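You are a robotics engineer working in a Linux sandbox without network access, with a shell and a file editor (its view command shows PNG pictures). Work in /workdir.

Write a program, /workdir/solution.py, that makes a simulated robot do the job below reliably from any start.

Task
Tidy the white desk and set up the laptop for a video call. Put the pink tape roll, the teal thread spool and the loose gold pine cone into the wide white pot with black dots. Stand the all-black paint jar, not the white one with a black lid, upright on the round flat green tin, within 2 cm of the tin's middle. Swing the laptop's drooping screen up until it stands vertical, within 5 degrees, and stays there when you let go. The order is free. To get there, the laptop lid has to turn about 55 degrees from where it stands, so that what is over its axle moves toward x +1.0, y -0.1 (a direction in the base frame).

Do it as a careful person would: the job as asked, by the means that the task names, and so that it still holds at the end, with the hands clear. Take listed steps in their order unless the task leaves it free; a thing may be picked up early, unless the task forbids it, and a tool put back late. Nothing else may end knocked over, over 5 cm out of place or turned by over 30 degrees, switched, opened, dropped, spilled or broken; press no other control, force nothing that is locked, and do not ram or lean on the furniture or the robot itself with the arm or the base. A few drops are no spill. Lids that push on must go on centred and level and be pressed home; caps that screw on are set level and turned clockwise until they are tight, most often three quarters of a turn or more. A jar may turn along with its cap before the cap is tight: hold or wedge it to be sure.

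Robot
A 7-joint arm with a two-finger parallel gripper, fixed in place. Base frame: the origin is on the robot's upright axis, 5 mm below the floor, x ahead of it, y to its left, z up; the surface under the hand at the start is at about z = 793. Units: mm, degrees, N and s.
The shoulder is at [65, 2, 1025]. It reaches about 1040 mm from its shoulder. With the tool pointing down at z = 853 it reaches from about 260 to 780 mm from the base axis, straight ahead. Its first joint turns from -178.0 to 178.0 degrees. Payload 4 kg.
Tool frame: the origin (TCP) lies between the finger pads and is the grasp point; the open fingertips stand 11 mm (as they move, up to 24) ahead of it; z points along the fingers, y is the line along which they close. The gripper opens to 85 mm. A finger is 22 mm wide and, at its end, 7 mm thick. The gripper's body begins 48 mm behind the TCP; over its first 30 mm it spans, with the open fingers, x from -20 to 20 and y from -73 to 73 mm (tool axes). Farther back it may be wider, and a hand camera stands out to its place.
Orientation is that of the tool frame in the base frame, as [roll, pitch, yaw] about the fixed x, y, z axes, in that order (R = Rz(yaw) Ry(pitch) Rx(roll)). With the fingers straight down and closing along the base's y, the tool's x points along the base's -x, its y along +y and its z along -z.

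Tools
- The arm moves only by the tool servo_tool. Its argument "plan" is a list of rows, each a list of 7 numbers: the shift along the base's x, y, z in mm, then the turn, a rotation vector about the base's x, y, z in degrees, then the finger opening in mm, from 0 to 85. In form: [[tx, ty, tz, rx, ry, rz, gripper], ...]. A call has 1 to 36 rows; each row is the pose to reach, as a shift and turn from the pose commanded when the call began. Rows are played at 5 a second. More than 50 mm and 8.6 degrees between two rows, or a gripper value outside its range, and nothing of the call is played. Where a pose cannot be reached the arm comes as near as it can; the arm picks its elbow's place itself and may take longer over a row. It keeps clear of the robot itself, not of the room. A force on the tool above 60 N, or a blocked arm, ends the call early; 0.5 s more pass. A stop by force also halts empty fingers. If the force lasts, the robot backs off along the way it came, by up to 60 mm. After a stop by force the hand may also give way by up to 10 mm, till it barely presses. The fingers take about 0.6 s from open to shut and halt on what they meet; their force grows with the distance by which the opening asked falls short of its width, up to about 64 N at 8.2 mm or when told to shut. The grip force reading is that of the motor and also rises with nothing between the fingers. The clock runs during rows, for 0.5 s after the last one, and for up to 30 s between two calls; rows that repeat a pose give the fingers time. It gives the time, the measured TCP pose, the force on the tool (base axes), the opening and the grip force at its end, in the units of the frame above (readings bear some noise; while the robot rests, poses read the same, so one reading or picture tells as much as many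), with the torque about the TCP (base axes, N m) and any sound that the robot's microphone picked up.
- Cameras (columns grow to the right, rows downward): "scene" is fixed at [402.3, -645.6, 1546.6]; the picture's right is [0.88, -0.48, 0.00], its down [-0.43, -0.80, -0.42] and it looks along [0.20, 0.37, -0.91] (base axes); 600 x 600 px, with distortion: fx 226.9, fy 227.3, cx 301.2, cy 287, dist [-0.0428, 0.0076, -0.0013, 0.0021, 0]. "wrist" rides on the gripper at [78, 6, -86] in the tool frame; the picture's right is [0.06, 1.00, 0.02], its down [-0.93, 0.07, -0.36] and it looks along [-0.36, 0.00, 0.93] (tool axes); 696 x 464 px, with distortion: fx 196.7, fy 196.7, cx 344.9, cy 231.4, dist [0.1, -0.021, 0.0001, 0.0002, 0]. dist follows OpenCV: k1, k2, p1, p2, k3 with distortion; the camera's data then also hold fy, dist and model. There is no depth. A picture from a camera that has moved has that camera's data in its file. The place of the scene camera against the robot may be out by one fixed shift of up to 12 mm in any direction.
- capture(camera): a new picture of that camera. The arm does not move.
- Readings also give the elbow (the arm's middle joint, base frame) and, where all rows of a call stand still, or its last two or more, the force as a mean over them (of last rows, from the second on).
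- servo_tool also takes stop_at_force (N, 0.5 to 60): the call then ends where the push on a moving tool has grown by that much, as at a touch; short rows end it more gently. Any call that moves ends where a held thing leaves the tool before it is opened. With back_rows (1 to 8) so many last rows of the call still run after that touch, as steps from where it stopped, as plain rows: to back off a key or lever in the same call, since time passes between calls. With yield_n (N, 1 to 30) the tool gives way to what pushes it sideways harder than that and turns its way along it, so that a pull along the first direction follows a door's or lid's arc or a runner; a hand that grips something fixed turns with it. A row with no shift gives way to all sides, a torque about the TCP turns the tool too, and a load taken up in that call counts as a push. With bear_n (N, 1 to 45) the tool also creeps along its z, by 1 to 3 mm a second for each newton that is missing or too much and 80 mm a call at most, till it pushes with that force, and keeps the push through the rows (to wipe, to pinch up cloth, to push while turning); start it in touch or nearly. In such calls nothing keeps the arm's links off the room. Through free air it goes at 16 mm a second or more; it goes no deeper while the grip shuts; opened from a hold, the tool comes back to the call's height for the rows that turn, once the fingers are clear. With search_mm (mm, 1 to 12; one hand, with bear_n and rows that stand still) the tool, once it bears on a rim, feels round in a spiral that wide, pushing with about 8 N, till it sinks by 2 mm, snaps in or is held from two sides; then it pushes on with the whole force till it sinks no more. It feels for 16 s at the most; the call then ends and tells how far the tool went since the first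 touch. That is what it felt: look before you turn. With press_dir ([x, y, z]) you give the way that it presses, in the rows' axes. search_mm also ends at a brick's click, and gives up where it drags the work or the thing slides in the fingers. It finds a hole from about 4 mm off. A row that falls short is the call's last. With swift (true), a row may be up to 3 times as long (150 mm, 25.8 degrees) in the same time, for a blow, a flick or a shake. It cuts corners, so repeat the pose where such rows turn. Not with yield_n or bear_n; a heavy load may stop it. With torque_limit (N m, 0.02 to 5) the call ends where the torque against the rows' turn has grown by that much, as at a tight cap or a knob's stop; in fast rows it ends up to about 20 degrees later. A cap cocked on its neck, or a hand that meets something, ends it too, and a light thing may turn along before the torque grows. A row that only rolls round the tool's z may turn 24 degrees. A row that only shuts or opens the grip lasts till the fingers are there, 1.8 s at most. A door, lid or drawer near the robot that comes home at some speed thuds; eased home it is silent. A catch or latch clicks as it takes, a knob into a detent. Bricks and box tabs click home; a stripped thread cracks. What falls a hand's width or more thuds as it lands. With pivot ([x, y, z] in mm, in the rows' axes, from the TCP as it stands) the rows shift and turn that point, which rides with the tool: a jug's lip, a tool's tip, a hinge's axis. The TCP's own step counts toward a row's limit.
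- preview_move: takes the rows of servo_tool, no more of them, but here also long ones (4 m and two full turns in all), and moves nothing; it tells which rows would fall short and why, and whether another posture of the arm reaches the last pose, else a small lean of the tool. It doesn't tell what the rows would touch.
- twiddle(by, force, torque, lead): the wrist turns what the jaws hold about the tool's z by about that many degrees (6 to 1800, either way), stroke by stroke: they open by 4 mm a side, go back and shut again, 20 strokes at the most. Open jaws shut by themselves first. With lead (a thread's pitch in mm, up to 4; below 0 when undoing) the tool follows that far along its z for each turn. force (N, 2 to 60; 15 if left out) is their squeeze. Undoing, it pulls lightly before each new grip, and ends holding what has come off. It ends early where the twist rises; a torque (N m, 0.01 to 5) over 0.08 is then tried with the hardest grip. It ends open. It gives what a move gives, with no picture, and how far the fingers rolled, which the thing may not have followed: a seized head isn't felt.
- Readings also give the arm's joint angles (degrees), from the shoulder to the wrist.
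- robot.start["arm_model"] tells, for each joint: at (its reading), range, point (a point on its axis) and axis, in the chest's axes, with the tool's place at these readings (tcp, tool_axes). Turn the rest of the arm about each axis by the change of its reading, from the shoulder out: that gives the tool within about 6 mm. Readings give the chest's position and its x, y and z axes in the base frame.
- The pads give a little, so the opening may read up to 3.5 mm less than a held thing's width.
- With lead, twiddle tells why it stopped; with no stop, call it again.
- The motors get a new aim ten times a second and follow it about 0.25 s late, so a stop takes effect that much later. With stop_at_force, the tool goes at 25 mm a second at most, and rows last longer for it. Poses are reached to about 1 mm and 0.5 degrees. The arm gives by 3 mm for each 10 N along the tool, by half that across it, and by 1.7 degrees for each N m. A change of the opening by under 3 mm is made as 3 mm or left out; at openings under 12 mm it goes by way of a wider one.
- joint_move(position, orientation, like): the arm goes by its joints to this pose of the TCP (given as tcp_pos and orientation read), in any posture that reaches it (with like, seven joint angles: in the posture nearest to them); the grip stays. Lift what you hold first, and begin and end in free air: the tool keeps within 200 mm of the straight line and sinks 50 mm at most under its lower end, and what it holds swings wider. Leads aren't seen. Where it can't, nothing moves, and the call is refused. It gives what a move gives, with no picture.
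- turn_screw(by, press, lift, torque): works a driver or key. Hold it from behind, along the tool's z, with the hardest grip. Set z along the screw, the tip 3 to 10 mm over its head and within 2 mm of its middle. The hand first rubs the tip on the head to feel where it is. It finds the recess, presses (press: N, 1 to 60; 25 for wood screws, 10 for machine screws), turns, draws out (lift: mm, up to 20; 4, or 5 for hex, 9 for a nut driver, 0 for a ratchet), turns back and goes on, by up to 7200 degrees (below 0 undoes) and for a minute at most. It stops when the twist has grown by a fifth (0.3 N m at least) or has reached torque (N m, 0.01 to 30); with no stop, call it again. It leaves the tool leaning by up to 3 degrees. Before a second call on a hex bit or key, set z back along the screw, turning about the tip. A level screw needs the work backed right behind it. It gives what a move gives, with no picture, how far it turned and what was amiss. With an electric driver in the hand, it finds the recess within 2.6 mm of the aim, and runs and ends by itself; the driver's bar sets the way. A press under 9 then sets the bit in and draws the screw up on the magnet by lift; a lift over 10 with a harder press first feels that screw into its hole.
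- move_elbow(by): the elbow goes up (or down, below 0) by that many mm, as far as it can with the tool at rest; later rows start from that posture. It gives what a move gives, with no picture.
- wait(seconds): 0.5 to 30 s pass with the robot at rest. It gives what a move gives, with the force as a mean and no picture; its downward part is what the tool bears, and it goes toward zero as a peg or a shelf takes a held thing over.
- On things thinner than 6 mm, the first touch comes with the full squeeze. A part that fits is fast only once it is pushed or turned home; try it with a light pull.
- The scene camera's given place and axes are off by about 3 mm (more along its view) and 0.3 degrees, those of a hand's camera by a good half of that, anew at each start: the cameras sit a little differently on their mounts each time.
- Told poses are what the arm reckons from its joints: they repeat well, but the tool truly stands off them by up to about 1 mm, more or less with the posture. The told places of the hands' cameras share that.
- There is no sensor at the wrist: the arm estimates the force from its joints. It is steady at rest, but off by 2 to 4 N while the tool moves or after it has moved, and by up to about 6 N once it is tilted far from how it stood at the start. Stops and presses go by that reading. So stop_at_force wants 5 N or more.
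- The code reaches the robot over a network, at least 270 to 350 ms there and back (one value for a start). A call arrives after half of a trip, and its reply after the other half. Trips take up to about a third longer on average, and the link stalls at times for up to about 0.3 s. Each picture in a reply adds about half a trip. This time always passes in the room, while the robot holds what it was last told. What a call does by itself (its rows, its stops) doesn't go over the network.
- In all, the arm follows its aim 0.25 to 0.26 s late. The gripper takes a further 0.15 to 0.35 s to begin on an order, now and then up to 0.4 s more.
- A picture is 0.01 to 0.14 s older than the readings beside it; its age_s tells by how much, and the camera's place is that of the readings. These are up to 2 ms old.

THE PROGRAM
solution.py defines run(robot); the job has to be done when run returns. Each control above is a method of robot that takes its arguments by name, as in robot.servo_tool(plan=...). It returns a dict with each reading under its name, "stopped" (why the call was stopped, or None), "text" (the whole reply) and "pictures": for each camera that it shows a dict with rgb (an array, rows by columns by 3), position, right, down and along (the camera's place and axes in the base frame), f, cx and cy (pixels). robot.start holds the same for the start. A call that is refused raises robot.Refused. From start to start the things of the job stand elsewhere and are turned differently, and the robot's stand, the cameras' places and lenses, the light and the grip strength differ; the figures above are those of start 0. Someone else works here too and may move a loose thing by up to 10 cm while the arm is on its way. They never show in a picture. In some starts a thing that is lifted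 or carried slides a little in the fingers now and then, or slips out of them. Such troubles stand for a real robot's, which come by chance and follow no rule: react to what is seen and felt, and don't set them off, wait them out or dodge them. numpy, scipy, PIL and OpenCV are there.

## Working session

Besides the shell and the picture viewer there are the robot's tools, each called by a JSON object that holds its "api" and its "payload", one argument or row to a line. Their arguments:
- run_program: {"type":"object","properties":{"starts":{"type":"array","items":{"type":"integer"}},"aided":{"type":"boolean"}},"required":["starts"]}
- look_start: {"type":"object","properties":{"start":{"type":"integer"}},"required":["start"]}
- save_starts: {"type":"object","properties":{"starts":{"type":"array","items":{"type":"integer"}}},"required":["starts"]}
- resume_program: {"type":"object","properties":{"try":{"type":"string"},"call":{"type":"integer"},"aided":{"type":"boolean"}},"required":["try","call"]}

Start 0 reads:
t: 0.0
tcp_pos: [376.8, 3.9, 1208.6]
orientation: [180.0, 0.1, 179.9]
ft_force: [0.0, 0.0, 0.0]
torque: [0.0, 0.0, 0.0]
finger_gap: 85.0
grip_force: 0.1
joint angles: [108.5, -22.5, 73.5, 76.8, 22.8, 108.5, 151.2]
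elbow: [119.0, -144.1, 1416.0]
chest position: [-0.2, -0.1, 1024.9]
chest axes: [[1.0, 0.0003, 0.0], [-0.0003, 1.0, 0.0], [0.0, 0.0, 1.0]]
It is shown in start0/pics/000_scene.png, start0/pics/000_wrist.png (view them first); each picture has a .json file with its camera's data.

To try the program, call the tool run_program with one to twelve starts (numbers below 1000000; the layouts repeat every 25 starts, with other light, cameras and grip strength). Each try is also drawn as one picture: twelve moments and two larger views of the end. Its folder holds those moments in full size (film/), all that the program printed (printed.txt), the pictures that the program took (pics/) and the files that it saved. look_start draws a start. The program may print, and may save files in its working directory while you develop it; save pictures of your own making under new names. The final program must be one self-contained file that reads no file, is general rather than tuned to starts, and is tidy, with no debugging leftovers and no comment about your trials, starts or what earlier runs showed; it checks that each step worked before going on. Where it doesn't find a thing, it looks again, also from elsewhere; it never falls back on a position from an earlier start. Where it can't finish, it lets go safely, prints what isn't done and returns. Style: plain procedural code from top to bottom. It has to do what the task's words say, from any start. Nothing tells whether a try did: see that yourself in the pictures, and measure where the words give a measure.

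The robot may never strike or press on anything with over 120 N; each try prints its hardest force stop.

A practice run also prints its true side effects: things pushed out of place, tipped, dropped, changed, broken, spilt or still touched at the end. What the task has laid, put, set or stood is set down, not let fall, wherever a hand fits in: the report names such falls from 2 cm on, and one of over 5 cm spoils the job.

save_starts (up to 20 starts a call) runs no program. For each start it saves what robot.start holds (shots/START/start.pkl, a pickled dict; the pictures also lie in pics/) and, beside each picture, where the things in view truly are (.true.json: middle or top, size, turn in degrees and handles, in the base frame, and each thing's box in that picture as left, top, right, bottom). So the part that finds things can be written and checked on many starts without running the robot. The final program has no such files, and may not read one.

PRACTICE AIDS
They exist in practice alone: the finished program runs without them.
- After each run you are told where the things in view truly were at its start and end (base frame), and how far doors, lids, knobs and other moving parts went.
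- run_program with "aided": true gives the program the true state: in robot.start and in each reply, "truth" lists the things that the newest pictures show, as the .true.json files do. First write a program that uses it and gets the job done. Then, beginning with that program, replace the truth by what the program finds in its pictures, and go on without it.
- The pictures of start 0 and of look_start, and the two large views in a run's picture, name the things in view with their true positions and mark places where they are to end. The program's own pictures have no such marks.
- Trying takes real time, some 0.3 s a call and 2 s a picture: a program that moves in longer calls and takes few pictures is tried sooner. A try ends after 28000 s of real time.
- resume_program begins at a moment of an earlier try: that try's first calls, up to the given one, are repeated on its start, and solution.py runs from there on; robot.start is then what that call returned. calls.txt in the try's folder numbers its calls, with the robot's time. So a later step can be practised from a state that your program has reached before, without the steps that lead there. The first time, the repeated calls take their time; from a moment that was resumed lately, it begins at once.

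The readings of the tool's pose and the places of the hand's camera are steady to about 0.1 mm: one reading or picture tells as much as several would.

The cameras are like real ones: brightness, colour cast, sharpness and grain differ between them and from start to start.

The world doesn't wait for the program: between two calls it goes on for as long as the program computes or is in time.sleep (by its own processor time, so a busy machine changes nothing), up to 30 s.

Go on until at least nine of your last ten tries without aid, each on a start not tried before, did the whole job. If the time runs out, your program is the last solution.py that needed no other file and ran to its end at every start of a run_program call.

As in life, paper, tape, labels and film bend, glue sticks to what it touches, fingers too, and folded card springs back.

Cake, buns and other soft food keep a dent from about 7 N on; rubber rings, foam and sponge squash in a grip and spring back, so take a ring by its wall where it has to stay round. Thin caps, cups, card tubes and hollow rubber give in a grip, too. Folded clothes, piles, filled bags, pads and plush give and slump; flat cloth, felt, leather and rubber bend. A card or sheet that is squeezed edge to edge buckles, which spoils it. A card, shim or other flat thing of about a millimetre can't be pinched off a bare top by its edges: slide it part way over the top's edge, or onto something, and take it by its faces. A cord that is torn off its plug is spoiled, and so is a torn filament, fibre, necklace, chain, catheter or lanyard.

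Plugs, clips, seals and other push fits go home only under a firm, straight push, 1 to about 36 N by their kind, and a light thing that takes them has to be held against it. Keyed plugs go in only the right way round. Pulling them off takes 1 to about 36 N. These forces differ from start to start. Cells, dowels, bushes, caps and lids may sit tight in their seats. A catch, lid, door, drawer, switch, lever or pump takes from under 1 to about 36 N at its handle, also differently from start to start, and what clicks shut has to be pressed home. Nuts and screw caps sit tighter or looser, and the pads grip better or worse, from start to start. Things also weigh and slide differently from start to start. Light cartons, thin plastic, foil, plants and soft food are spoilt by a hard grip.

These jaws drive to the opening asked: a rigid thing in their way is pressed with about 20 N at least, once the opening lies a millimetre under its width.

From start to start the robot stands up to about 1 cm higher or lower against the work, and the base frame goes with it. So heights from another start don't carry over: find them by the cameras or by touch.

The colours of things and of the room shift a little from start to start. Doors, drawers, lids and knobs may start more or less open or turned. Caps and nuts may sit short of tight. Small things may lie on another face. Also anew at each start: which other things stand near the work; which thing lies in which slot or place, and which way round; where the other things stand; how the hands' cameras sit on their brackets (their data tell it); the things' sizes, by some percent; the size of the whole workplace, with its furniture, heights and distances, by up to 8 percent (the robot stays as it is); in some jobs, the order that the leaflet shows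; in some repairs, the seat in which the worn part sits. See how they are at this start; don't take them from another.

```bash
cd /workdir; ls -laR . | head -50; cat start0/pics/*.json; nproc; free -g; python3 -c "import cv2, scipy, numpy; print(cv2.__version__, scipy.__version__, numpy.__version__)"; pip list 2>/dev/null
```

```text
.:
total 16
drwxr-xr-x  4 agent agent 4096 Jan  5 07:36 .
drwxr-xr-x 22 root  root  4096 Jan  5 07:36 ..
drwxr-xr-x  2 agent agent 4096 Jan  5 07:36 pics
drwxr-xr-x  3 agent agent 4096 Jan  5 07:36 start0

./pics:
total 8
drwxr-xr-x 2 agent agent 4096 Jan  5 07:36 .
drwxr-xr-x 4 agent agent 4096 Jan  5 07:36 ..

./start0:
total 12
drwxr-xr-x 3 agent agent 4096 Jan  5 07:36 .
drwxr-xr-x 4 agent agent 4096 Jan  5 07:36 ..
drwxr-xr-x 2 agent agent 4096 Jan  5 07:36 pics

./start0/pics:
total 932
drwxr-xr-x 2 agent agent   4096 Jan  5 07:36 .
drwxr-xr-x 3 agent agent   4096 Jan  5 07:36 ..
-rw-r--r-- 1 agent agent    275 Jan  1  1970 000_scene.json
-rw-r--r-- 1 agent agent 489530 Jan  1  1970 000_scene.png
-rw-r--r-- 1 agent agent    269 Jan  1  1970 000_wrist.json
-rw-r--r-- 1 agent agent 443957 Jan  1  1970 000_wrist.png
{"position": [402.3, -645.6, 1546.6], "right": [0.8794, -0.476, 0.0], "down": [-0.4323, -0.7986, -0.4188], "along": [0.1994, 0.3683, -0.9081], "f": 226.9, "cx": 301.2, "cy": 287.0, "fy": 227.3, "dist": [-0.0428, 0.0076, -0.0013, 0.0021, 0], "model": "radial", "age_s": 0.035}{"position": [299.0, 9.6, 1293.3], "right": [-0.0621, 0.9979, -0.0192], "down": [0.9304, 0.0648, 0.3608], "along": [0.3613, 0.0045, -0.9325], "f": 196.7, "cx": 344.9, "cy": 231.4, "fy": 196.7, "dist": [0.1, -0.021, 0.0001, 0.0002, 0], "model": "radial", "age_s": 0.043}2
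               total        used        free      shared  buff/cache   available
Mem:               3           0           3           0           0           3
Swap:              0           0           0
4.12.0 1.16.1 2.3.5
```

View /workdir/start0/pics/000_scene.png

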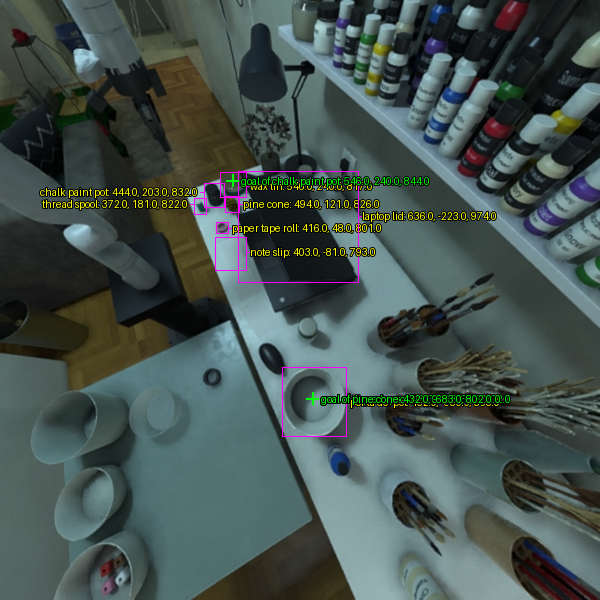

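View /workdir/start0/pics/000_wrist.png

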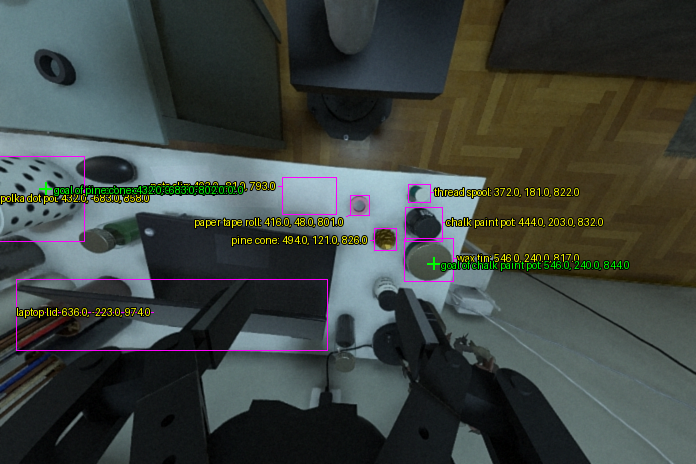

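{"api": "save_starts", "payload": {
  "starts": [0,1,2,3,4,5,6,7,8,9,10,11,12,13,14,15,16,17,18,19]
}}

```text
shots/0: start.pkl, pics/000_scene.true.json, pics/000_wrist.true.json
shots/1: start.pkl, pics/000_scene.true.json, pics/000_wrist.true.json
shots/2: start.pkl, pics/000_scene.true.json, pics/000_wrist.true.json
shots/3: start.pkl, pics/000_scene.true.json, pics/000_wrist.true.json
shots/4: start.pkl, pics/000_scene.true.json, pics/000_wrist.true.json
shots/5: start.pkl, pics/000_scene.true.json, pics/000_wrist.true.json
shots/6: start.pkl, pics/000_scene.true.json, pics/000_wrist.true.json
shots/7: start.pkl, pics/000_scene.true.json, pics/000_wrist.true.json
shots/8: start.pkl, pics/000_scene.true.json, pics/000_wrist.true.json
shots/9: start.pkl, pics/000_scene.true.json, pics/000_wrist.true.json
shots/10: start.pkl, pics/000_scene.true.json, pics/000_wrist.true.json
shots/11: start.pkl, pics/000_scene.true.json, pics/000_wrist.true.json
shots/12: start.pkl, pics/000_scene.true.json, pics/000_wrist.true.json
shots/13: start.pkl, pics/000_scene.true.json, pics/000_wrist.true.json
shots/14: start.pkl, pics/000_scene.true.json, pics/000_wrist.true.json
shots/15: start.pkl, pics/000_scene.true.json, pics/000_wrist.true.json
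shots/16: start.pkl, pics/000_scene.true.json, pics/000_wrist.true.json
shots/17: start.pkl, pics/000_scene.true.json, pics/000_wrist.true.json
shots/18: start.pkl, pics/000_scene.true.json, pics/000_wrist.true.json
shots/19: start.pkl, pics/000_scene.true.json, pics/000_wrist.true.json
```

```bash
cd /workdir; ls -R shots/0; cat shots/0/pics/*.true.json; python3 -c "
import pickle
s=pickle.load(open('shots/0/start.pkl','rb'))
for k,v in s.items():
    if k!='pictures': print(k,':',v)
for c,p in s['pictures'].items():
    print(c,{k:(v if k!='rgb' else v.shape) for k,v in p.items()})
"; python3 -c "import torch" ; python3 -c "import sklearn"; python3 -c "import matplotlib"; python3 -c "import numba"; which gcc g++ cc clang; python3 --version; lscpu | head -40
```

```text
shots/0:
pics
start.pkl

shots/0/pics:
000_scene.json
000_scene.png
000_scene.true.json
000_wrist.json
000_wrist.png
000_wrist.true.json
{"time_s": 0.0, "things": [{"name": "paper tape roll", "centre": [416.0, 48.0, 801.0], "size": [48.0, 48.0, 16.0], "yaw": 151.0, "tilt": 0, "foot_top_z": [793.0, 808.0], "box": [216, 222, 228, 233]}, {"name": "polka dot pot", "centre": [432.0, -683.0, 858.0], "size": [157.0, 154.0, 132.0], "yaw": 84.0, "tilt": 0, "foot_top_z": [793.0, 924.0], "box": [282, 367, 346, 436]}, {"name": "thread spool", "centre": [372.0, 181.0, 822.0], "size": [29.0, 29.0, 59.0], "yaw": 11.0, "tilt": 0, "foot_top_z": [793.0, 851.0], "box": [194, 198, 206, 214]}, {"name": "pine cone", "centre": [494.0, 121.0, 826.0], "size": [52.0, 52.0, 67.0], "yaw": 2.0, "tilt": 0, "foot_top_z": [793.0, 860.0], "box": [225, 196, 239, 212]}, {"name": "chalk paint pot", "centre": [444.0, 203.0, 832.0], "size": [65.0, 65.0, 79.0], "yaw": 153.0, "tilt": 0, "foot_top_z": [793.0, 871.0], "box": [204, 183, 224, 207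]}, {"name": "wax tin", "centre": [546.0, 240.0, 817.0], "size": [108.0, 108.0, 48.0], "yaw": -107.0, "tilt": 0, "foot_top_z": [793.0, 841.0], "box": [220, 172, 246, 197]}, {"name": "laptop lid", "centre": [636.0, -223.0, 974.0], "moves": "turns", "axis": [0.09, 1.0, 0.0], "pivot": [752.0, -234.0, 892.0], "now": 35.0, "shut_open": [0.0, 125.0], "box": [238, 171, 358, 282]}, {"name": "note slip", "centre": [403.0, -81.0, 793.0], "corners": [[444.0, -147.0, 793.0], [446.0, -16.0, 793.0], [362.0, -15.0, 793.0], [360.0, -146.0, 793.0]], "top_z": 794.0, "own_corners": [[362.0, -15.0, 793.0], [360.0, -146.0, 793.0], [444.0, -147.0, 793.0], [446.0, -16.0, 793.0]], "lies_open": 1.0, "box": [215, 237, 246, 270]}]}{"time_s": 0.0, "things": [{"name": "paper tape roll", "centre": [416.0, 48.0, 801.0], "size": [48.0, 48.0, 16.0], "yaw": 151.0, "tilt": 0, "foot_top_z": [793.0, 808.0], "box": [350, 195, 369, 215]}, {"name": "polka dot pot", "centre": [432.0, -683.0, 858.0], "size": [157.0, 154.0, 132.0], "yaw": 84.0, "tilt": 0, "foot_top_z": [793.0, 924.0], "box": [-28, 156, 84, 241]}, {"name": "thread spool", "centre": [372.0, 181.0, 822.0], "size": [29.0, 29.0, 59.0], "yaw": 11.0, "tilt": 0, "foot_top_z": [793.0, 851.0], "box": [408, 184, 430, 202]}, {"name": "pine cone", "centre": [494.0, 121.0, 826.0], "size": [52.0, 52.0, 67.0], "yaw": 2.0, "tilt": 0, "foot_top_z": [793.0, 860.0], "box": [374, 228, 396, 250]}, {"name": "chalk paint pot", "centre": [444.0, 203.0, 832.0], "size": [65.0, 65.0, 79.0], "yaw": 153.0, "tilt": 0, "foot_top_z": [793.0, 871.0], "box": [405, 207, 442, 241]}, {"name": "wax tin", "centre": [546.0, 240.0, 817.0], "size": [108.0, 108.0, 48.0], "yaw": -107.0, "tilt": 0, "foot_top_z": [793.0, 841.0], "box": [404, 238, 453, 281]}, {"name": "laptop lid", "centre": [636.0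, -223.0, 974.0], "moves": "turns", "axis": [0.09, 1.0, 0.0], "pivot": [752.0, -234.0, 892.0], "now": 35.0, "shut_open": [0.0, 125.0], "box": [16, 279, 327, 350]}, {"name": "note slip", "centre": [403.0, -81.0, 793.0], "corners": [[444.0, -147.0, 793.0], [446.0, -16.0, 793.0], [362.0, -15.0, 793.0], [360.0, -146.0, 793.0]], "top_z": 794.0, "own_corners": [[362.0, -15.0, 793.0], [360.0, -146.0, 793.0], [444.0, -147.0, 793.0], [446.0, -16.0, 793.0]], "lies_open": 1.0, "box": [282, 177, 336, 214]}]}stopped : None
text : t: 0.0
tcp_pos: [376.8, 3.9, 1208.6]
orientation: [180.0, 0.1, 179.9]
ft_force: [0.0, 0.0, 0.0]
torque: [0.0, 0.0, 0.0]
finger_gap: 85.0
grip_force: 0.1
joint angles: [108.5, -22.5, 73.5, 76.8, 22.8, 108.5, 151.2]
elbow: [119.0, -144.1, 1416.0]
chest position: [-0.2, -0.1, 1024.9]
chest axes: [[1.0, 0.0003, 0.0], [-0.0003, 1.0, 0.0], [0.0, 0.0, 1.0]]
t : 0.0
tcp_pos : [376.8, 3.9, 1208.6]
orientation : [180.0, 0.1, 179.9]
ft_force : [0.0, 0.0, 0.0]
torque : [0.0, 0.0, 0.0]
finger_gap : 85.0
grip_force : 0.1
joint angles : [108.5, -22.5, 73.5, 76.8, 22.8, 108.5, 151.2]
elbow : [119.0, -144.1, 1416.0]
chest position : [-0.2, -0.1, 1024.9]
chest axes : [[1.0, 0.0003, 0.0], [-0.0003, 1.0, 0.0], [0.0, 0.0, 1.0]]
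arm_model : {'at': [108.47, -22.5, 73.49, 76.76, 22.82, 108.48, 151.22], 'range': [[-175.0, 175.0], [-126.0, 126.0], [-175.0, 175.0], [2.0, 145.0], [-175.0, 175.0], [-117.0, 117.0], [-175.0, 175.0]], 'point': [[60.0, 0.0, -128.4], [65.1, 1.7, 0.0], [96.6, -72.6, 194.4], [118.6, -144.2, 391.1], [288.5, -44.6, 459.6], [376.6, 3.8, 493.2], [376.7, 3.8, 325.8]], 'axis': [[0.0, 0.0, 1.0], [-0.9485, -0.3168, 0.0], [-0.1212, 0.3629, -0.9239], [-0.5502, 0.7501, 0.3668], [-0.832, -0.455, -0.3175], [-0.4795, 0.8775, -0.001], [-0.001, 0.0006, 1.0]], 'slides': [False, False, False, False, False, False, False], 'tcp': [376.8, 3.7, 183.7], 'tool_axes': [[-1.0, 0.0021, -0.001], [0.0021, 1.0, -0.0006], [0.001, -0.0006, -1.0]]}
scene {'position': array([ 402.3, -645.6, 1546.6]), 'right': array([ 0.8794, -0.476 ,  0.    ]), 'down': array([-0.4323, -0.7986, -0.4188]), 'along': array([ 0.1994,  0.3683, -0.9081]), 'f': 226.9, 'cx': 301.2, 'cy': 287.0, 'fy': 227.3, 'dist': array([-0.0428,  0.0076, -0.0013,  0.0021,  0.    ]), 'model': 'radial', 'age_s': 0.035, 'rgb': (600, 600, 3)}
wrist {'position': array([ 299. ,    9.6, 1293.3]), 'right': array([-0.0621,  0.9979, -0.0192]), 'down': array([0.9304, 0.0648, 0.3608]), 'along': array([ 0.3613,  0.0045, -0.9325]), 'f': 196.7, 'cx': 344.9, 'cy': 231.4, 'fy': 196.7, 'dist': array([ 0.1   , -0.021 ,  0.0001,  0.0002,  0.    ]), 'model': 'radial', 'age_s': 0.043, 'rgb': (464, 696, 3)}
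Python 3.13.15Traceback (most recent call last):
  File "<string>", line 1, in <module>
    import torch
ModuleNotFoundError: No module named 'torch'
Traceback (most recent call last):
  File "<string>", line 1, in <module>
    import sklearn
ModuleNotFoundError: No module named 'sklearn'
Traceback (most recent call last):
  File "<string>", line 1, in <module>
    import matplotlib
ModuleNotFoundError: No module named 'matplotlib'
Traceback (most recent call last):
  File "<string>", line 1, in <module>
    import numba
ModuleNotFoundError: No module named 'numba'
which: no gcc in (/usr/local/sbin:/usr/local/bin:/usr/sbin:/usr/bin:/sbin:/bin)
which: no g++ in (/usr/local/sbin:/usr/local/bin:/usr/sbin:/usr/bin:/sbin:/bin)
which: no cc in (/usr/local/sbin:/usr/local/bin:/usr/sbin:/usr/bin:/sbin:/bin)
which: no clang in (/usr/local/sbin:/usr/local/bin:/usr/sbin:/usr/bin:/sbin:/bin)
bash: lscpu: command not found
```

{"api": "save_starts", "payload": {
  "starts": [20,21,22,23,24,25,26,27,28,29,30,31,32,33,34,35,36,37,38,39]
}}

```text
shots/20: start.pkl, pics/000_scene.true.json, pics/000_wrist.true.json
shots/21: start.pkl, pics/000_scene.true.json, pics/000_wrist.true.json
shots/22: start.pkl, pics/000_scene.true.json, pics/000_wrist.true.json
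shots/23: start.pkl, pics/000_scene.true.json, pics/000_wrist.true.json
shots/24: start.pkl, pics/000_scene.true.json, pics/000_wrist.true.json
shots/25: start.pkl, pics/000_scene.true.json, pics/000_wrist.true.json
shots/26: start.pkl, pics/000_scene.true.json, pics/000_wrist.true.json
shots/27: start.pkl, pics/000_scene.true.json, pics/000_wrist.true.json
shots/28: start.pkl, pics/000_scene.true.json, pics/000_wrist.true.json
shots/29: start.pkl, pics/000_scene.true.json, pics/000_wrist.true.json
shots/30: start.pkl, pics/000_scene.true.json, pics/000_wrist.true.json
shots/31: start.pkl, pics/000_scene.true.json, pics/000_wrist.true.json
shots/32: start.pkl, pics/000_scene.true.json, pics/000_wrist.true.json
shots/33: start.pkl, pics/000_scene.true.json, pics/000_wrist.true.json
shots/34: start.pkl, pics/000_scene.true.json, pics/000_wrist.true.json
shots/35: start.pkl, pics/000_scene.true.json, pics/000_wrist.true.json
shots/36: start.pkl, pics/000_scene.true.json, pics/000_wrist.true.json
shots/37: start.pkl, pics/000_scene.true.json, pics/000_wrist.true.json
shots/38: start.pkl, pics/000_scene.true.json, pics/000_wrist.true.json
shots/39: start.pkl, pics/000_scene.true.json, pics/000_wrist.true.json
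```

```bash
cd /workdir; cat > summ.py <<'E'
import json,pickle,sys,numpy as np
for s in range(40):
    st=pickle.load(open(f'shots/{s}/start.pkl','rb'))
    T={}
    for c in('scene','wrist'):
        for t in json.load(open(f'shots/{s}/pics/000_{c}.true.json'))['things']: T.setdefault(t['name'],t).setdefault('seen',[]).append(c[0])
    print('==',s,st['tcp_pos'],st['orientation'],st['pictures']['scene']['position'],st['pictures']['scene']['along'],st['pictures']['scene']['f'],st['pictures']['wrist']['f'],st['joint angles'],st['chest position'])
    for n,t in T.items():
        if n=='laptop lid': print('   ',n,t['centre'],t['axis'],t['pivot'],t['now'],t['seen'])
        elif n=='note slip': print('   ',n,t['centre'])
        else: print('   ',n,t['centre'],t['size'],t['tilt'],t['foot_top_z'],t['seen'])
E
python3 summ.py | head -235
```

```text
== 0 [376.8, 3.9, 1208.6] [180.0, 0.1, 179.9] [ 402.3 -645.6 1546.6] [ 0.1994  0.3683 -0.9081] 226.9 196.7 [108.5, -22.5, 73.5, 76.8, 22.8, 108.5, 151.2] [-0.2, -0.1, 1024.9]
    paper tape roll [416.0, 48.0, 801.0] [48.0, 48.0, 16.0] 0 [793.0, 808.0] ['s', 'w']
    polka dot pot [432.0, -683.0, 858.0] [157.0, 154.0, 132.0] 0 [793.0, 924.0] ['s', 'w']
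    thread spool [372.0, 181.0, 822.0] [29.0, 29.0, 59.0] 0 [793.0, 851.0] ['s', 'w']
    pine cone [494.0, 121.0, 826.0] [52.0, 52.0, 67.0] 0 [793.0, 860.0] ['s', 'w']
    chalk paint pot [444.0, 203.0, 832.0] [65.0, 65.0, 79.0] 0 [793.0, 871.0] ['s', 'w']
    wax tin [546.0, 240.0, 817.0] [108.0, 108.0, 48.0] 0 [793.0, 841.0] ['s', 'w']
    laptop lid [636.0, -223.0, 974.0] [0.09, 1.0, 0.0] [752.0, -234.0, 892.0] 35.0 ['s', 'w']
    note slip [403.0, -81.0, 793.0]
== 1 [338.6, -311.7, 1100.1] [-179.9, 0.1, 180.0] [ 401.3  640.8 1482.9] [ 0.1084 -0.7672 -0.6322] 321.3 245.6 [-40.8, 14.2, 10.1, 80.1, -2.5, 85.8, -129.1] [-0.0, -0.1, 1025.0]
    paper tape roll [437.0, 144.0, 731.0] [44.0, 44.0, 14.0] 0 [724.0, 738.0] ['s', 's', 'w', 'w']
    polka dot pot [413.0, -590.0, 783.0] [143.0, 139.0, 119.0] 0 [724.0, 843.0] ['s', 'w']
    thread spool [385.0, 134.0, 750.0] [27.0, 27.0, 53.0] 0 [724.0, 777.0] ['s', 'w']
    pine cone [495.0, 59.0, 754.0] [48.0, 48.0, 61.0] 0 [724.0, 784.0] ['s', 'w']
    chalk paint pot [405.0, 249.0, 759.0] [59.0, 59.0, 71.0] 0 [724.0, 795.0] ['s', 'w']
    wax tin [563.0, 239.0, 745.0] [98.0, 98.0, 44.0] 0 [724.0, 767.0] ['s', 'w']
    laptop lid [615.0, -198.0, 887.0] [0.14, 0.99, 0.0] [720.0, -213.0, 813.0] 35.0 ['s', 'w']Traceback (most recent call last):
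  File "/workdir/summ.py", line 11, in <module>
    else: print('   ',n,t['centre'],t['size'],t['tilt'],t['foot_top_z'],t['seen'])
                                    ~^^^^^^^^
KeyError: 'size'
```

```bash
cd /workdir; cat shots/1/pics/000_wrist.true.json; echo; cat > summ.py <<'E'
import json,pickle,sys,numpy as np
sh={'paper tape roll':'tape','polka dot pot':'pot','thread spool':'spool','pine cone':'cone','chalk paint pot':'jar','wax tin':'tin'}
I=lambda v:[int(round(x)) for x in v]
for s in range(28):
    st=pickle.load(open(f'shots/{s}/start.pkl','rb'))
    T={}
    for c in('scene','wrist'):
        for t in json.load(open(f'shots/{s}/pics/000_{c}.true.json'))['things']: T.setdefault(t['name'],t).setdefault('seen',[]).append(c[0])
    print('==',s,I(st['tcp_pos']),I(st['orientation']),I(st['pictures']['scene']['position']),st['pictures']['scene']['f'],st['pictures']['scene']['rgb'].shape,st['pictures']['wrist']['f'],st['pictures']['wrist']['rgb'].shape,I(st['joint angles']))
    o=''
    for n,t in T.items():
        if n=='laptop lid': o+=f" lid {t['axis'][:2]} {I(t['pivot'])} {t['now']}"
        elif n not in sh: o+=f" [{n} {I(t['centre'])}]"
        else: o+=f" {sh[n]} {I(t['centre'][:2])} {I(t['size'][1:])}"+(f"T{t['tilt']}" if t['tilt'] else '')
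    print(o.replace(', ',','))
E
python3 summ.py | head -235
```

```text
{"time_s": 0.0, "things": [{"name": "paper tape roll", "centre": [437.0, 144.0, 731.0], "size": [44.0, 44.0, 14.0], "yaw": 108.0, "tilt": 0, "foot_top_z": [724.0, 738.0], "box": [568, 180, 602, 205]}, {"name": "polka dot pot", "centre": [413.0, -590.0, 783.0], "size": [143.0, 139.0, 119.0], "yaw": -161.0, "tilt": 0, "foot_top_z": [724.0, 843.0], "box": [91, 175, 224, 279]}, {"name": "thread spool", "centre": [385.0, 134.0, 750.0], "size": [27.0, 27.0, 53.0], "yaw": 83.0, "tilt": 0, "foot_top_z": [724.0, 777.0], "box": [577, 155, 627, 178]}, {"name": "pine cone", "centre": [495.0, 59.0, 754.0], "size": [48.0, 48.0, 61.0], "yaw": -92.0, "tilt": 0, "foot_top_z": [724.0, 784.0], "box": [515, 216, 555, 244]}, {"name": "chalk paint pot", "centre": [405.0, 249.0, 759.0], "size": [59.0, 59.0, 71.0], "yaw": -93.0, "tilt": 0, "foot_top_z": [724.0, 795.0], "box": [634, 153, 715, 196]}, {"name": "wax tin", "centre": [563.0, 239.0, 745.0], "size": [98.0, 98.0, 44.0], "yaw": -91.0, "tilt": 0, "foot_top_z": [724.0, 767.0], "box": [583, 226, 661, 279]}, {"name": "laptop lid", "centre": [615.0, -198.0, 887.0], "moves": "turns", "axis": [0.14, 0.99, 0.0], "pivot": [720.0, -213.0, 813.0], "now": 35.0, "shut_open": [0.0, 125.0], "box": [294, 319, 607, 356]}, {"name": "laptop power key", "centre": [469.0, -345.0, 810.0], "handles": [[469.0, -345.0, 813.0]], "moves": "slides", "axis": [0.0, 0.0, -1.0], "now": -0.0, "shut_open": [0.0, 3.0], "box": [315, 244, 323, 252]}, {"name": "paper tape roll", "centre": [209.0, -424.0, 778.0], "size": [44.0, 44.0, 14.0], "yaw": -94.0, "tilt": 0, "foot_top_z": [771.0, 785.0], "box": [222, 50, 260, 93]}, {"name": "note slip", "centre": [390.0, -322.0, 724.0], "corners": [[432.0, -379.0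, 724.0], [424.0, -261.0, 724.0], [348.0, -266.0, 724.0], [356.0, -384.0, 724.0]], "top_z": 725.0, "own_corners": [[348.0, -266.0, 724.0], [356.0, -384.0, 724.0], [432.0, -379.0, 724.0], [424.0, -261.0, 724.0]], "lies_open": 1.0, "box": [294, 164, 362, 211]}, {"name": "bead jar", "centre": [477.0, -454.0, 770.0], "size": [55.0, 55.0, 92.0], "yaw": -104.0, "tilt": 0, "foot_top_z": [724.0, 816.0], "box": [242, 223, 282, 269]}, {"name": "computer mouse", "centre": [355.0, -446.0, 739.0], "size": [92.0, 46.0, 31.0], "yaw": -95.0, "tilt": 0, "foot_top_z": [724.0, 754.0], "box": [227, 160, 288, 191]}, {"name": "paint brush", "centre": [555.0, -535.0, 859.0], "size": [9.0, 9.0, 256.0], "yaw": -96.0, "tilt": 0, "foot_top_z": [731.0, 987.0], "box": [174, 294, 224, 367]}, {"name": "paint brush", "centre": [548.0, -551.0, 863.0], "size": [9.0, 9.0, 264.0], "yaw": -75.0, "tilt": 0, "foot_top_z": [731.0, 995.0], "box": [144, 293, 214, 390]}, {"name": "paint brush", "centre": [561.0, -519.0, 844.0], "size": [9.0, 9.0, 226.0], "yaw": -93.0, "tilt": 0, "foot_top_z": [731.0, 957.0]}, {"name": "note slip", "centre": [400.0, -189.0, 724.0], "corners": [[438.0, -249.0, 724.0], [439.0, -130.0, 724.0], [362.0, -130.0, 724.0], [362.0, -249.0, 724.0]], "top_z": 725.0, "own_corners": [[362.0, -130.0, 724.0], [362.0, -249.0, 724.0], [438.0, -249.0, 724.0], [439.0, -130.0, 724.0]], "lies_open": 1.0, "box": [367, 165, 433, 210]}]}
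== 0 [377, 4, 1209] [180, 0, 180] [402, -646, 1547] 226.9 (600, 600, 3) 196.7 (464, 696, 3) [108, -22, 74, 77, 23, 108, 151]
 tape [416,48] [48,16] pot [432,-683] [154,132] spool [372,181] [29,59] cone [494,121] [52,67] jar [444,203] [65,79] tin [546,240] [108,48] lid [0.09,1.0] [752,-234,892] 35.0 [note slip [403,-81,793]]
== 1 [339, -312, 1100] [-180, 0, 180] [401, 641, 1483] 321.3 (600, 600, 3) 245.6 (464, 696, 3) [-41, 14, 10, 80, -2, 86, -129]
 tape [437,144] [44,14] pot [413,-590] [139,119] spool [385,134] [27,53] cone [495,59] [48,61] jar [405,249] [59,71] tin [563,239] [98,44] lid [0.14,0.99] [720,-213,813] 35.0 [laptop power key [469,-345,810]] [note slip [390,-322,724]] [bead jar [477,-454,770]] [computer mouse [355,-446,739]] [paint brush [555,-535,859]]
== 2 [271, -261, 1138] [-180, 0, 180] [403, 492, 1374] 328.6 (600, 600, 3) 210.3 (464, 696, 3) [-49, 3, 3, 87, 0, 90, -129]
 tape [450,56] [47,15] pot [378,-671] [150,129] spool [392,154] [29,58] cone [454,129] [51,66] jar [396,266] [64,77] tin [560,227] [106,47] lid [0.11,0.99] [742,-237,868] 35.0 [laptop power key [477,-389,864]] [note slip [398,-223,771]] [laptop [603,-222,854]] [computer mouse [373,-501,787]] [clear tub [31,-489,849]]
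== 3 [421, 155, 1196] [180, 0, 180] [56, 498, 1379] 258.2 (600, 600, 3) 172.5 (464, 696, 3) [2, 14, -30, 65, 7, 103, 150]
 tape [242,314] [48,16] pot [819,-88] [151,130] spool [163,337] [29,58] cone [274,414] [52,66] jar [106,415] [64,78] tin [157,516] [107,48] lid [-0.68,0.73] [676,398,883] 35.0 [laptop power key [618,96,880]] [laptop [573,302,869]] [laptop riser [570,300,823]] [note slip [438,143,786]] [acrylic paint bottle [705,469,1326]]
== 4 [397, 229, 1154] [180, 0, 180] [403, -645, 1558] 244.6 (600, 600, 3) 289.2 (464, 696, 3) [28, 13, -9, 72, 2, 95, 144]
 tape [435,172] [49,16] pot [535,-656] [155,133] spool [509,210] [30,59] cone [508,125] [53,68] jar [443,311] [66,80] tin [616,279] [109,49] lid [0.08,1.0] [822,-195,900] 35.0 [note slip [469,-42,803]]
== 5 [371, 62, 1198] [180, 0, -180] [403, 493, 1563] 323.7 (600, 600, 3) 219.0 (464, 696, 3) [119, -24, 72, 79, 24, 107, 139]
 tape [620,110] [49,16] pot [587,-611] [156,134] spool [440,202] [30,60] cone [519,187] [53,68] jar [430,281] [66,80] tin [597,316] [110,49] lid [0.0,1.0] [852,-153,909] 35.0 [note slip [482,-28,807]]
== 6 [375, 32, 1218] [-180, 0, 180] [404, 491, 1378] 299.0 (600, 600, 3) 207.1 (464, 696, 3) [115, -23, 73, 75, 24, 111, 145]
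 tape [400,7] [48,16] pot [404,-703] [153,131] spool [550,107] [29,58] cone [475,50] [52,67] jar [407,192] [65,78] tin [552,198] [107,48] lid [0.18,0.98] [745,-277,881] 35.0
== 7 [376, -17, 1136] [-180, 0, 180] [401, 492, 1369] 259.2 (600, 600, 3) 181.3 (464, 696, 3) [110, -36, 65, 91, 33, 103, 138]
 tape [574,71] [47,15] pot [397,-652] [150,129] spool [394,132] [29,58] cone [453,103] [51,66] jar [412,245] [64,77] tin [574,241] [106,47] lid [0.13,0.99] [753,-222,865] 35.0 [note slip [415,-58,766]] [laptop [614,-204,851]] [laptop riser [610,-203,804]]
== 8 [367, 84, 1174] [180, 0, 180] [404, 493, 1384] 285.8 (600, 600, 3) 265.7 (464, 696, 3) [119, -21, 74, 84, 21, 101, 139]
 tape [497,123] [49,16] pot [583,-581] [155,132] spool [431,213] [30,59] cone [570,208] [53,68] jar [440,368] [66,79] tin [593,353] [109,49] lid [0.01,1.0] [835,-113,886] 35.0 [note slip [470,14,788]]
== 9 [375, -35, 1196] [180, 0, -180] [404, 493, 1399] 251.0 (600, 600, 3) 196.0 (464, 696, 3) [102, -25, 72, 79, 24, 107, 156]
 tape [394,118] [49,16] pot [537,-611] [155,133] spool [419,268] [30,59] cone [518,211] [53,68] jar [381,349] [66,80] tin [506,350] [109,49] lid [-0.04,1.0] [817,-111,902] 35.0 [note slip [445,-4,803]] [laptop [673,-117,888]] [laptop power key [571,-308,899]]
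== 10 [336, -314, 1069] [180, 0, 180] [55, 491, 1452] 248.7 (600, 600, 3) 242.0 (464, 696, 3) [-49, 15, 0, 85, 0, 80, -131]
 tape [437,41] [43,14] pot [398,-616] [136,117] spool [531,31] [26,52] cone [464,132] [47,60] jar [442,225] [58,70] tin [548,180] [96,43] lid [0.18,0.98] [728,-251,780] 35.0 [laptop power key [479,-370,777]] [note slip [404,-345,693]] [computer mouse [387,-475,708]] [bead jar [500,-481,738]] [laptop [604,-228,768]] [clear tub [80,-417,765]] [laptop riser [602,-227,726]]
== 11 [446, 108, 1106] [180, 0, 180] [224, -644, 1485] 263.9 (600, 600, 3) 243.9 (464, 696, 3) [-29, 24, -69, 80, 22, 90, 142]
 tape [416,34] [44,14] pot [485,-623] [141,121] spool [487,50] [27,54] cone [529,96] [48,62] jar [455,149] [60,72] tin [576,228] [99,44] lid [0.07,1.0] [766,-212,819] 35.0 [note slip [443,-76,727]] [bead jar [857,116,1219]] [pine cone topiary [713,256,850]] [acrylic paint bottle [838,-57,1230]]
== 12 [396, 233, 1130] [-180, 0, -180] [403, -495, 1533] 252.7 (600, 600, 3) 202.0 (464, 696, 3) [26, 14, -12, 76, 3, 91, 143]
 tape [514,231] [48,16] pot [545,-563] [152,130] spool [337,244] [29,58] cone [432,240] [52,67] jar [383,344] [65,78] tin [509,338] [107,48] lid [-0.01,1.0] [761,-111,879] 35.0 [pine cone topiary [662,387,914]] [note slip [401,7,780]]
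== 13 [422, 166, 1194] [180, 0, 180] [224, -645, 1558] 246.7 (600, 600, 3) 216.2 (464, 696, 3) [3, 15, -31, 64, 8, 103, 148]
 tape [465,64] [49,16] pot [458,-694] [156,134] spool [346,162] [30,60] cone [362,78] [53,68] jar [391,257] [66,80] tin [530,240] [110,49] lid [0.07,1.0] [747,-239,900] 35.0
== 14 [331, 179, 1173] [-180, 0, -180] [404, -645, 1553] 288.6 (600, 600, 3) 185.6 (464, 696, 3) [22, 2, -11, 81, 0, 97, 146]
 tape [376,159] [49,16] pot [605,-583] [157,135] spool [496,167] [30,60] cone [425,215] [54,69] jar [371,361] [67,81] tin [524,295] [111,49] lid [-0.04,1.0] [810,-103,896] 35.0 [note slip [434,5,797]]
== 15 [466, -280, 1091] [180, 0, -180] [403, 493, 1492] 265.5 (600, 600, 3) 256.8 (464, 696, 3) [-18, 26, 28, 67, -12, 90, -136]
 tape [476,294] [45,15] pot [651,-481] [142,122] spool [431,199] [27,54] cone [515,204] [49,62] jar [459,368] [60,73] tin [582,355] [100,45] lid [-0.04,1.0] [821,-46,826] 35.0 [laptop power key [594,-225,824]] [computer mouse [505,-347,751]] [bead jar [620,-346,779]] [note slip [511,-217,734]] [clear tub [238,-371,808]] [paint brush [766,-398,857]]
== 16 [385, -251, 1179] [-180, 0, -180] [403, 642, 1557] 333.2 (600, 600, 3) 199.5 (464, 696, 3) [-29, 14, 13, 66, -3, 100, -139]
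 tape [395,152] [49,16] pot [520,-631] [154,132] spool [482,141] [30,59] cone [471,214] [53,67] jar [381,312] [65,79] tin [514,380] [109,49] lid [0.01,1.0] [802,-118,898] 35.0 [laptop power key [548,-301,895]] [note slip [457,-288,801]] [bead jar [572,-422,853]] [computer mouse [482,-440,819]] [laptop [659,-117,885]] [laptop riser [655,-117,838]] [clear tub [111,-434,881]]
== 17 [370, 65, 1162] [180, 0, 180] [57, -646, 1561] 291.1 (600, 600, 3) 186.0 (464, 696, 3) [110, -17, 76, 86, 17, 98, 147]
 tape [442,67] [49,16] pot [455,-673] [156,134] spool [380,173] [30,60] cone [524,139] [53,68] jar [430,234] [66,80] tin [585,258] [110,49] lid [0.11,0.99] [781,-219,906] 35.0 [note slip [429,-55,805]]
== 18 [377, -11, 1171] [-180, 0, 180] [404, 494, 1548] 313.4 (600, 600, 3) 204.7 (464, 696, 3) [-116, -25, -73, 82, -25, 104, -143]
 tape [440,42] [49,16] pot [477,-682] [155,133] spool [531,62] [30,59] cone [392,112] [53,68] jar [405,228] [66,79] tin [554,198] [109,49] lid [0.13,0.99] [753,-243,892] 35.0 [note slip [409,-73,792]] [laptop [611,-224,878]] [laptop riser [609,-223,830]]
== 19 [438, 47, 1152] [180, 0, 180] [226, -646, 1522] 323.9 (600, 600, 3) 199.1 (464, 696, 3) [130, -27, 90, 79, 27, 100, 145]
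 tape [447,88] [48,16] pot [466,-642] [151,130] spool [456,150] [29,58] cone [536,139] [52,66] jar [409,272] [64,78] tin [529,296] [107,48] lid [0.05,1.0] [779,-178,867] 35.0 [note slip [429,-39,769]] [laptop [638,-170,853]] [laptop riser [636,-170,806]] [acrylic paint bottle [852,-10,1305]]
== 20 [422, -182, 1097] [-180, 0, 180] [227, 493, 1298] 315.8 (600, 600, 3) 204.8 (464, 696, 3) [1, 14, 36, 84, -8, 85, -145]
 tape [377,113] [43,14] pot [526,-541] [137,117] spool [338,150] [26,52] cone [450,103] [47,60] jar [395,232] [58,70] tin [504,270] [96,43] lid [-0.01,1.0] [731,-134,786] 35.0 [laptop power key [509,-301,783]] [laptop [604,-136,773]] [acrylic paint bottle [798,-143,1185]] [laptop riser [600,-136,732]] [note slip [417,-161,699]]
== 21 [375, -35, 1152] [-180, 0, 180] [224, -645, 1524] 292.7 (600, 600, 3) 173.0 (464, 696, 3) [-123, -31, -68, 85, -30, 105, -131]
 tape [406,51] [48,16] pot [559,-669] [152,130] spool [392,134] [29,58] cone [471,106] [52,67] jar [388,221] [64,78] tin [529,263] [107,48] lid [0.04,1.0] [786,-211,867] 35.0 [note slip [432,-77,771]] [laptop [645,-206,854]]
== 22 [376, 16, 1155] [-180, 0, -180] [402, -645, 1522] 277.1 (600, 600, 3) 196.4 (464, 696, 3) [113, -31, 67, 88, 29, 104, 138]
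 tape [427,68] [47,15] pot [544,-635] [151,129] spool [397,161] [29,58] cone [524,113] [52,66] jar [394,271] [64,77] tin [523,296] [106,47] lid [0.01,1.0] [785,-172,868] 35.0 [note slip [430,-50,769]] [laptop [644,-171,855]]
== 23 [373, 48, 1162] [-180, 0, -180] [225, -644, 1478] 281.2 (600, 600, 3) 262.0 (464, 696, 3) [113, -23, 73, 86, 23, 100, 142]
 tape [404,104] [44,14] pot [498,-612] [139,119] spool [447,156] [27,53] cone [515,119] [47,61] jar [403,258] [59,71] tin [560,244] [98,44] lid [0.08,1.0] [751,-193,810] 35.0
== 24 [373, -53, 1153] [180, 0, -180] [404, 492, 1327] 278.8 (600, 600, 3) 186.3 (464, 696, 3) [-124, -28, -70, 85, -28, 104, -131]
 tape [458,49] [44,14] pot [505,-631] [140,120] spool [477,146] [27,54] cone [560,64] [48,61] jar [480,244] [59,72] tin [593,164] [99,44] lid [0.07,1.0] [809,-207,819] 35.0 [note slip [486,-73,728]]
== 25 [370, 273, 1145] [180, 0, -180] [224, -497, 1547] 236.9 (600, 600, 3) 197.4 (464, 696, 3) [40, 14, -2, 73, 0, 94, 138]
 tape [416,48] [48,16] pot [432,-683] [154,132] spool [372,181] [29,59] cone [494,121] [52,67] jar [444,203] [65,79] tin [546,240] [108,48] lid [0.09,1.0] [752,-234,892] 35.0
== 26 [371, -64, 1176] [180, 0, -180] [400, 641, 1482] 332.9 (600, 600, 3) 245.3 (464, 696, 3) [-3, 0, 9, 82, 0, 97, -168]
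 tape [437,144] [44,14] pot [413,-590] [139,119] spool [384,134] [27,53] cone [495,59] [48,61] jar [405,250] [59,71] tin [563,240] [98,44] lid [0.14,0.99] [720,-213,813] 35.0 [acrylic paint bottle [794,-106,1217]]
== 27 [375, -19, 1186] [180, 0, -180] [403, 491, 1374] 289.6 (600, 600, 3) 232.4 (464, 696, 3) [106, -28, 69, 81, 27, 107, 149]
 tape [450,56] [47,15] pot [378,-671] [150,129] spool [392,154] [29,58] cone [454,129] [51,66] jar [396,266] [64,77] tin [560,227] [106,47] lid [0.11,0.99] [742,-237,868] 35.0 [note slip [404,-80,771]] [laptop [603,-222,854]]
```

```bash
cd /workdir; mkdir -p v; cat > mont.py <<'E'
import pickle,sys,numpy as np,cv2
cam=sys.argv[1]; ss=[int(x) for x in sys.argv[3:]]
ims=[]
for s in ss:
    st=pickle.load(open(f'shots/{s}/start.pkl','rb'))
    im=st['pictures'][cam]['rgb'][:,:,::-1].copy()
    cv2.putText(im,str(s),(5,25),0,0.9,(0,255,255),2)
    ims.append(im)
while len(ims)%3: ims.append(ims[0]*0)
cv2.imwrite(sys.argv[2],np.vstack([np.hstack(ims[i:i+3]) for i in range(0,len(ims),3)]))
E
python3 mont.py scene v/a.png 1 2 3 4 5 10; python3 mont.py wrist v/b.png 1 2 3 4 5 8 10 11 12
```

```text
(no output)
```

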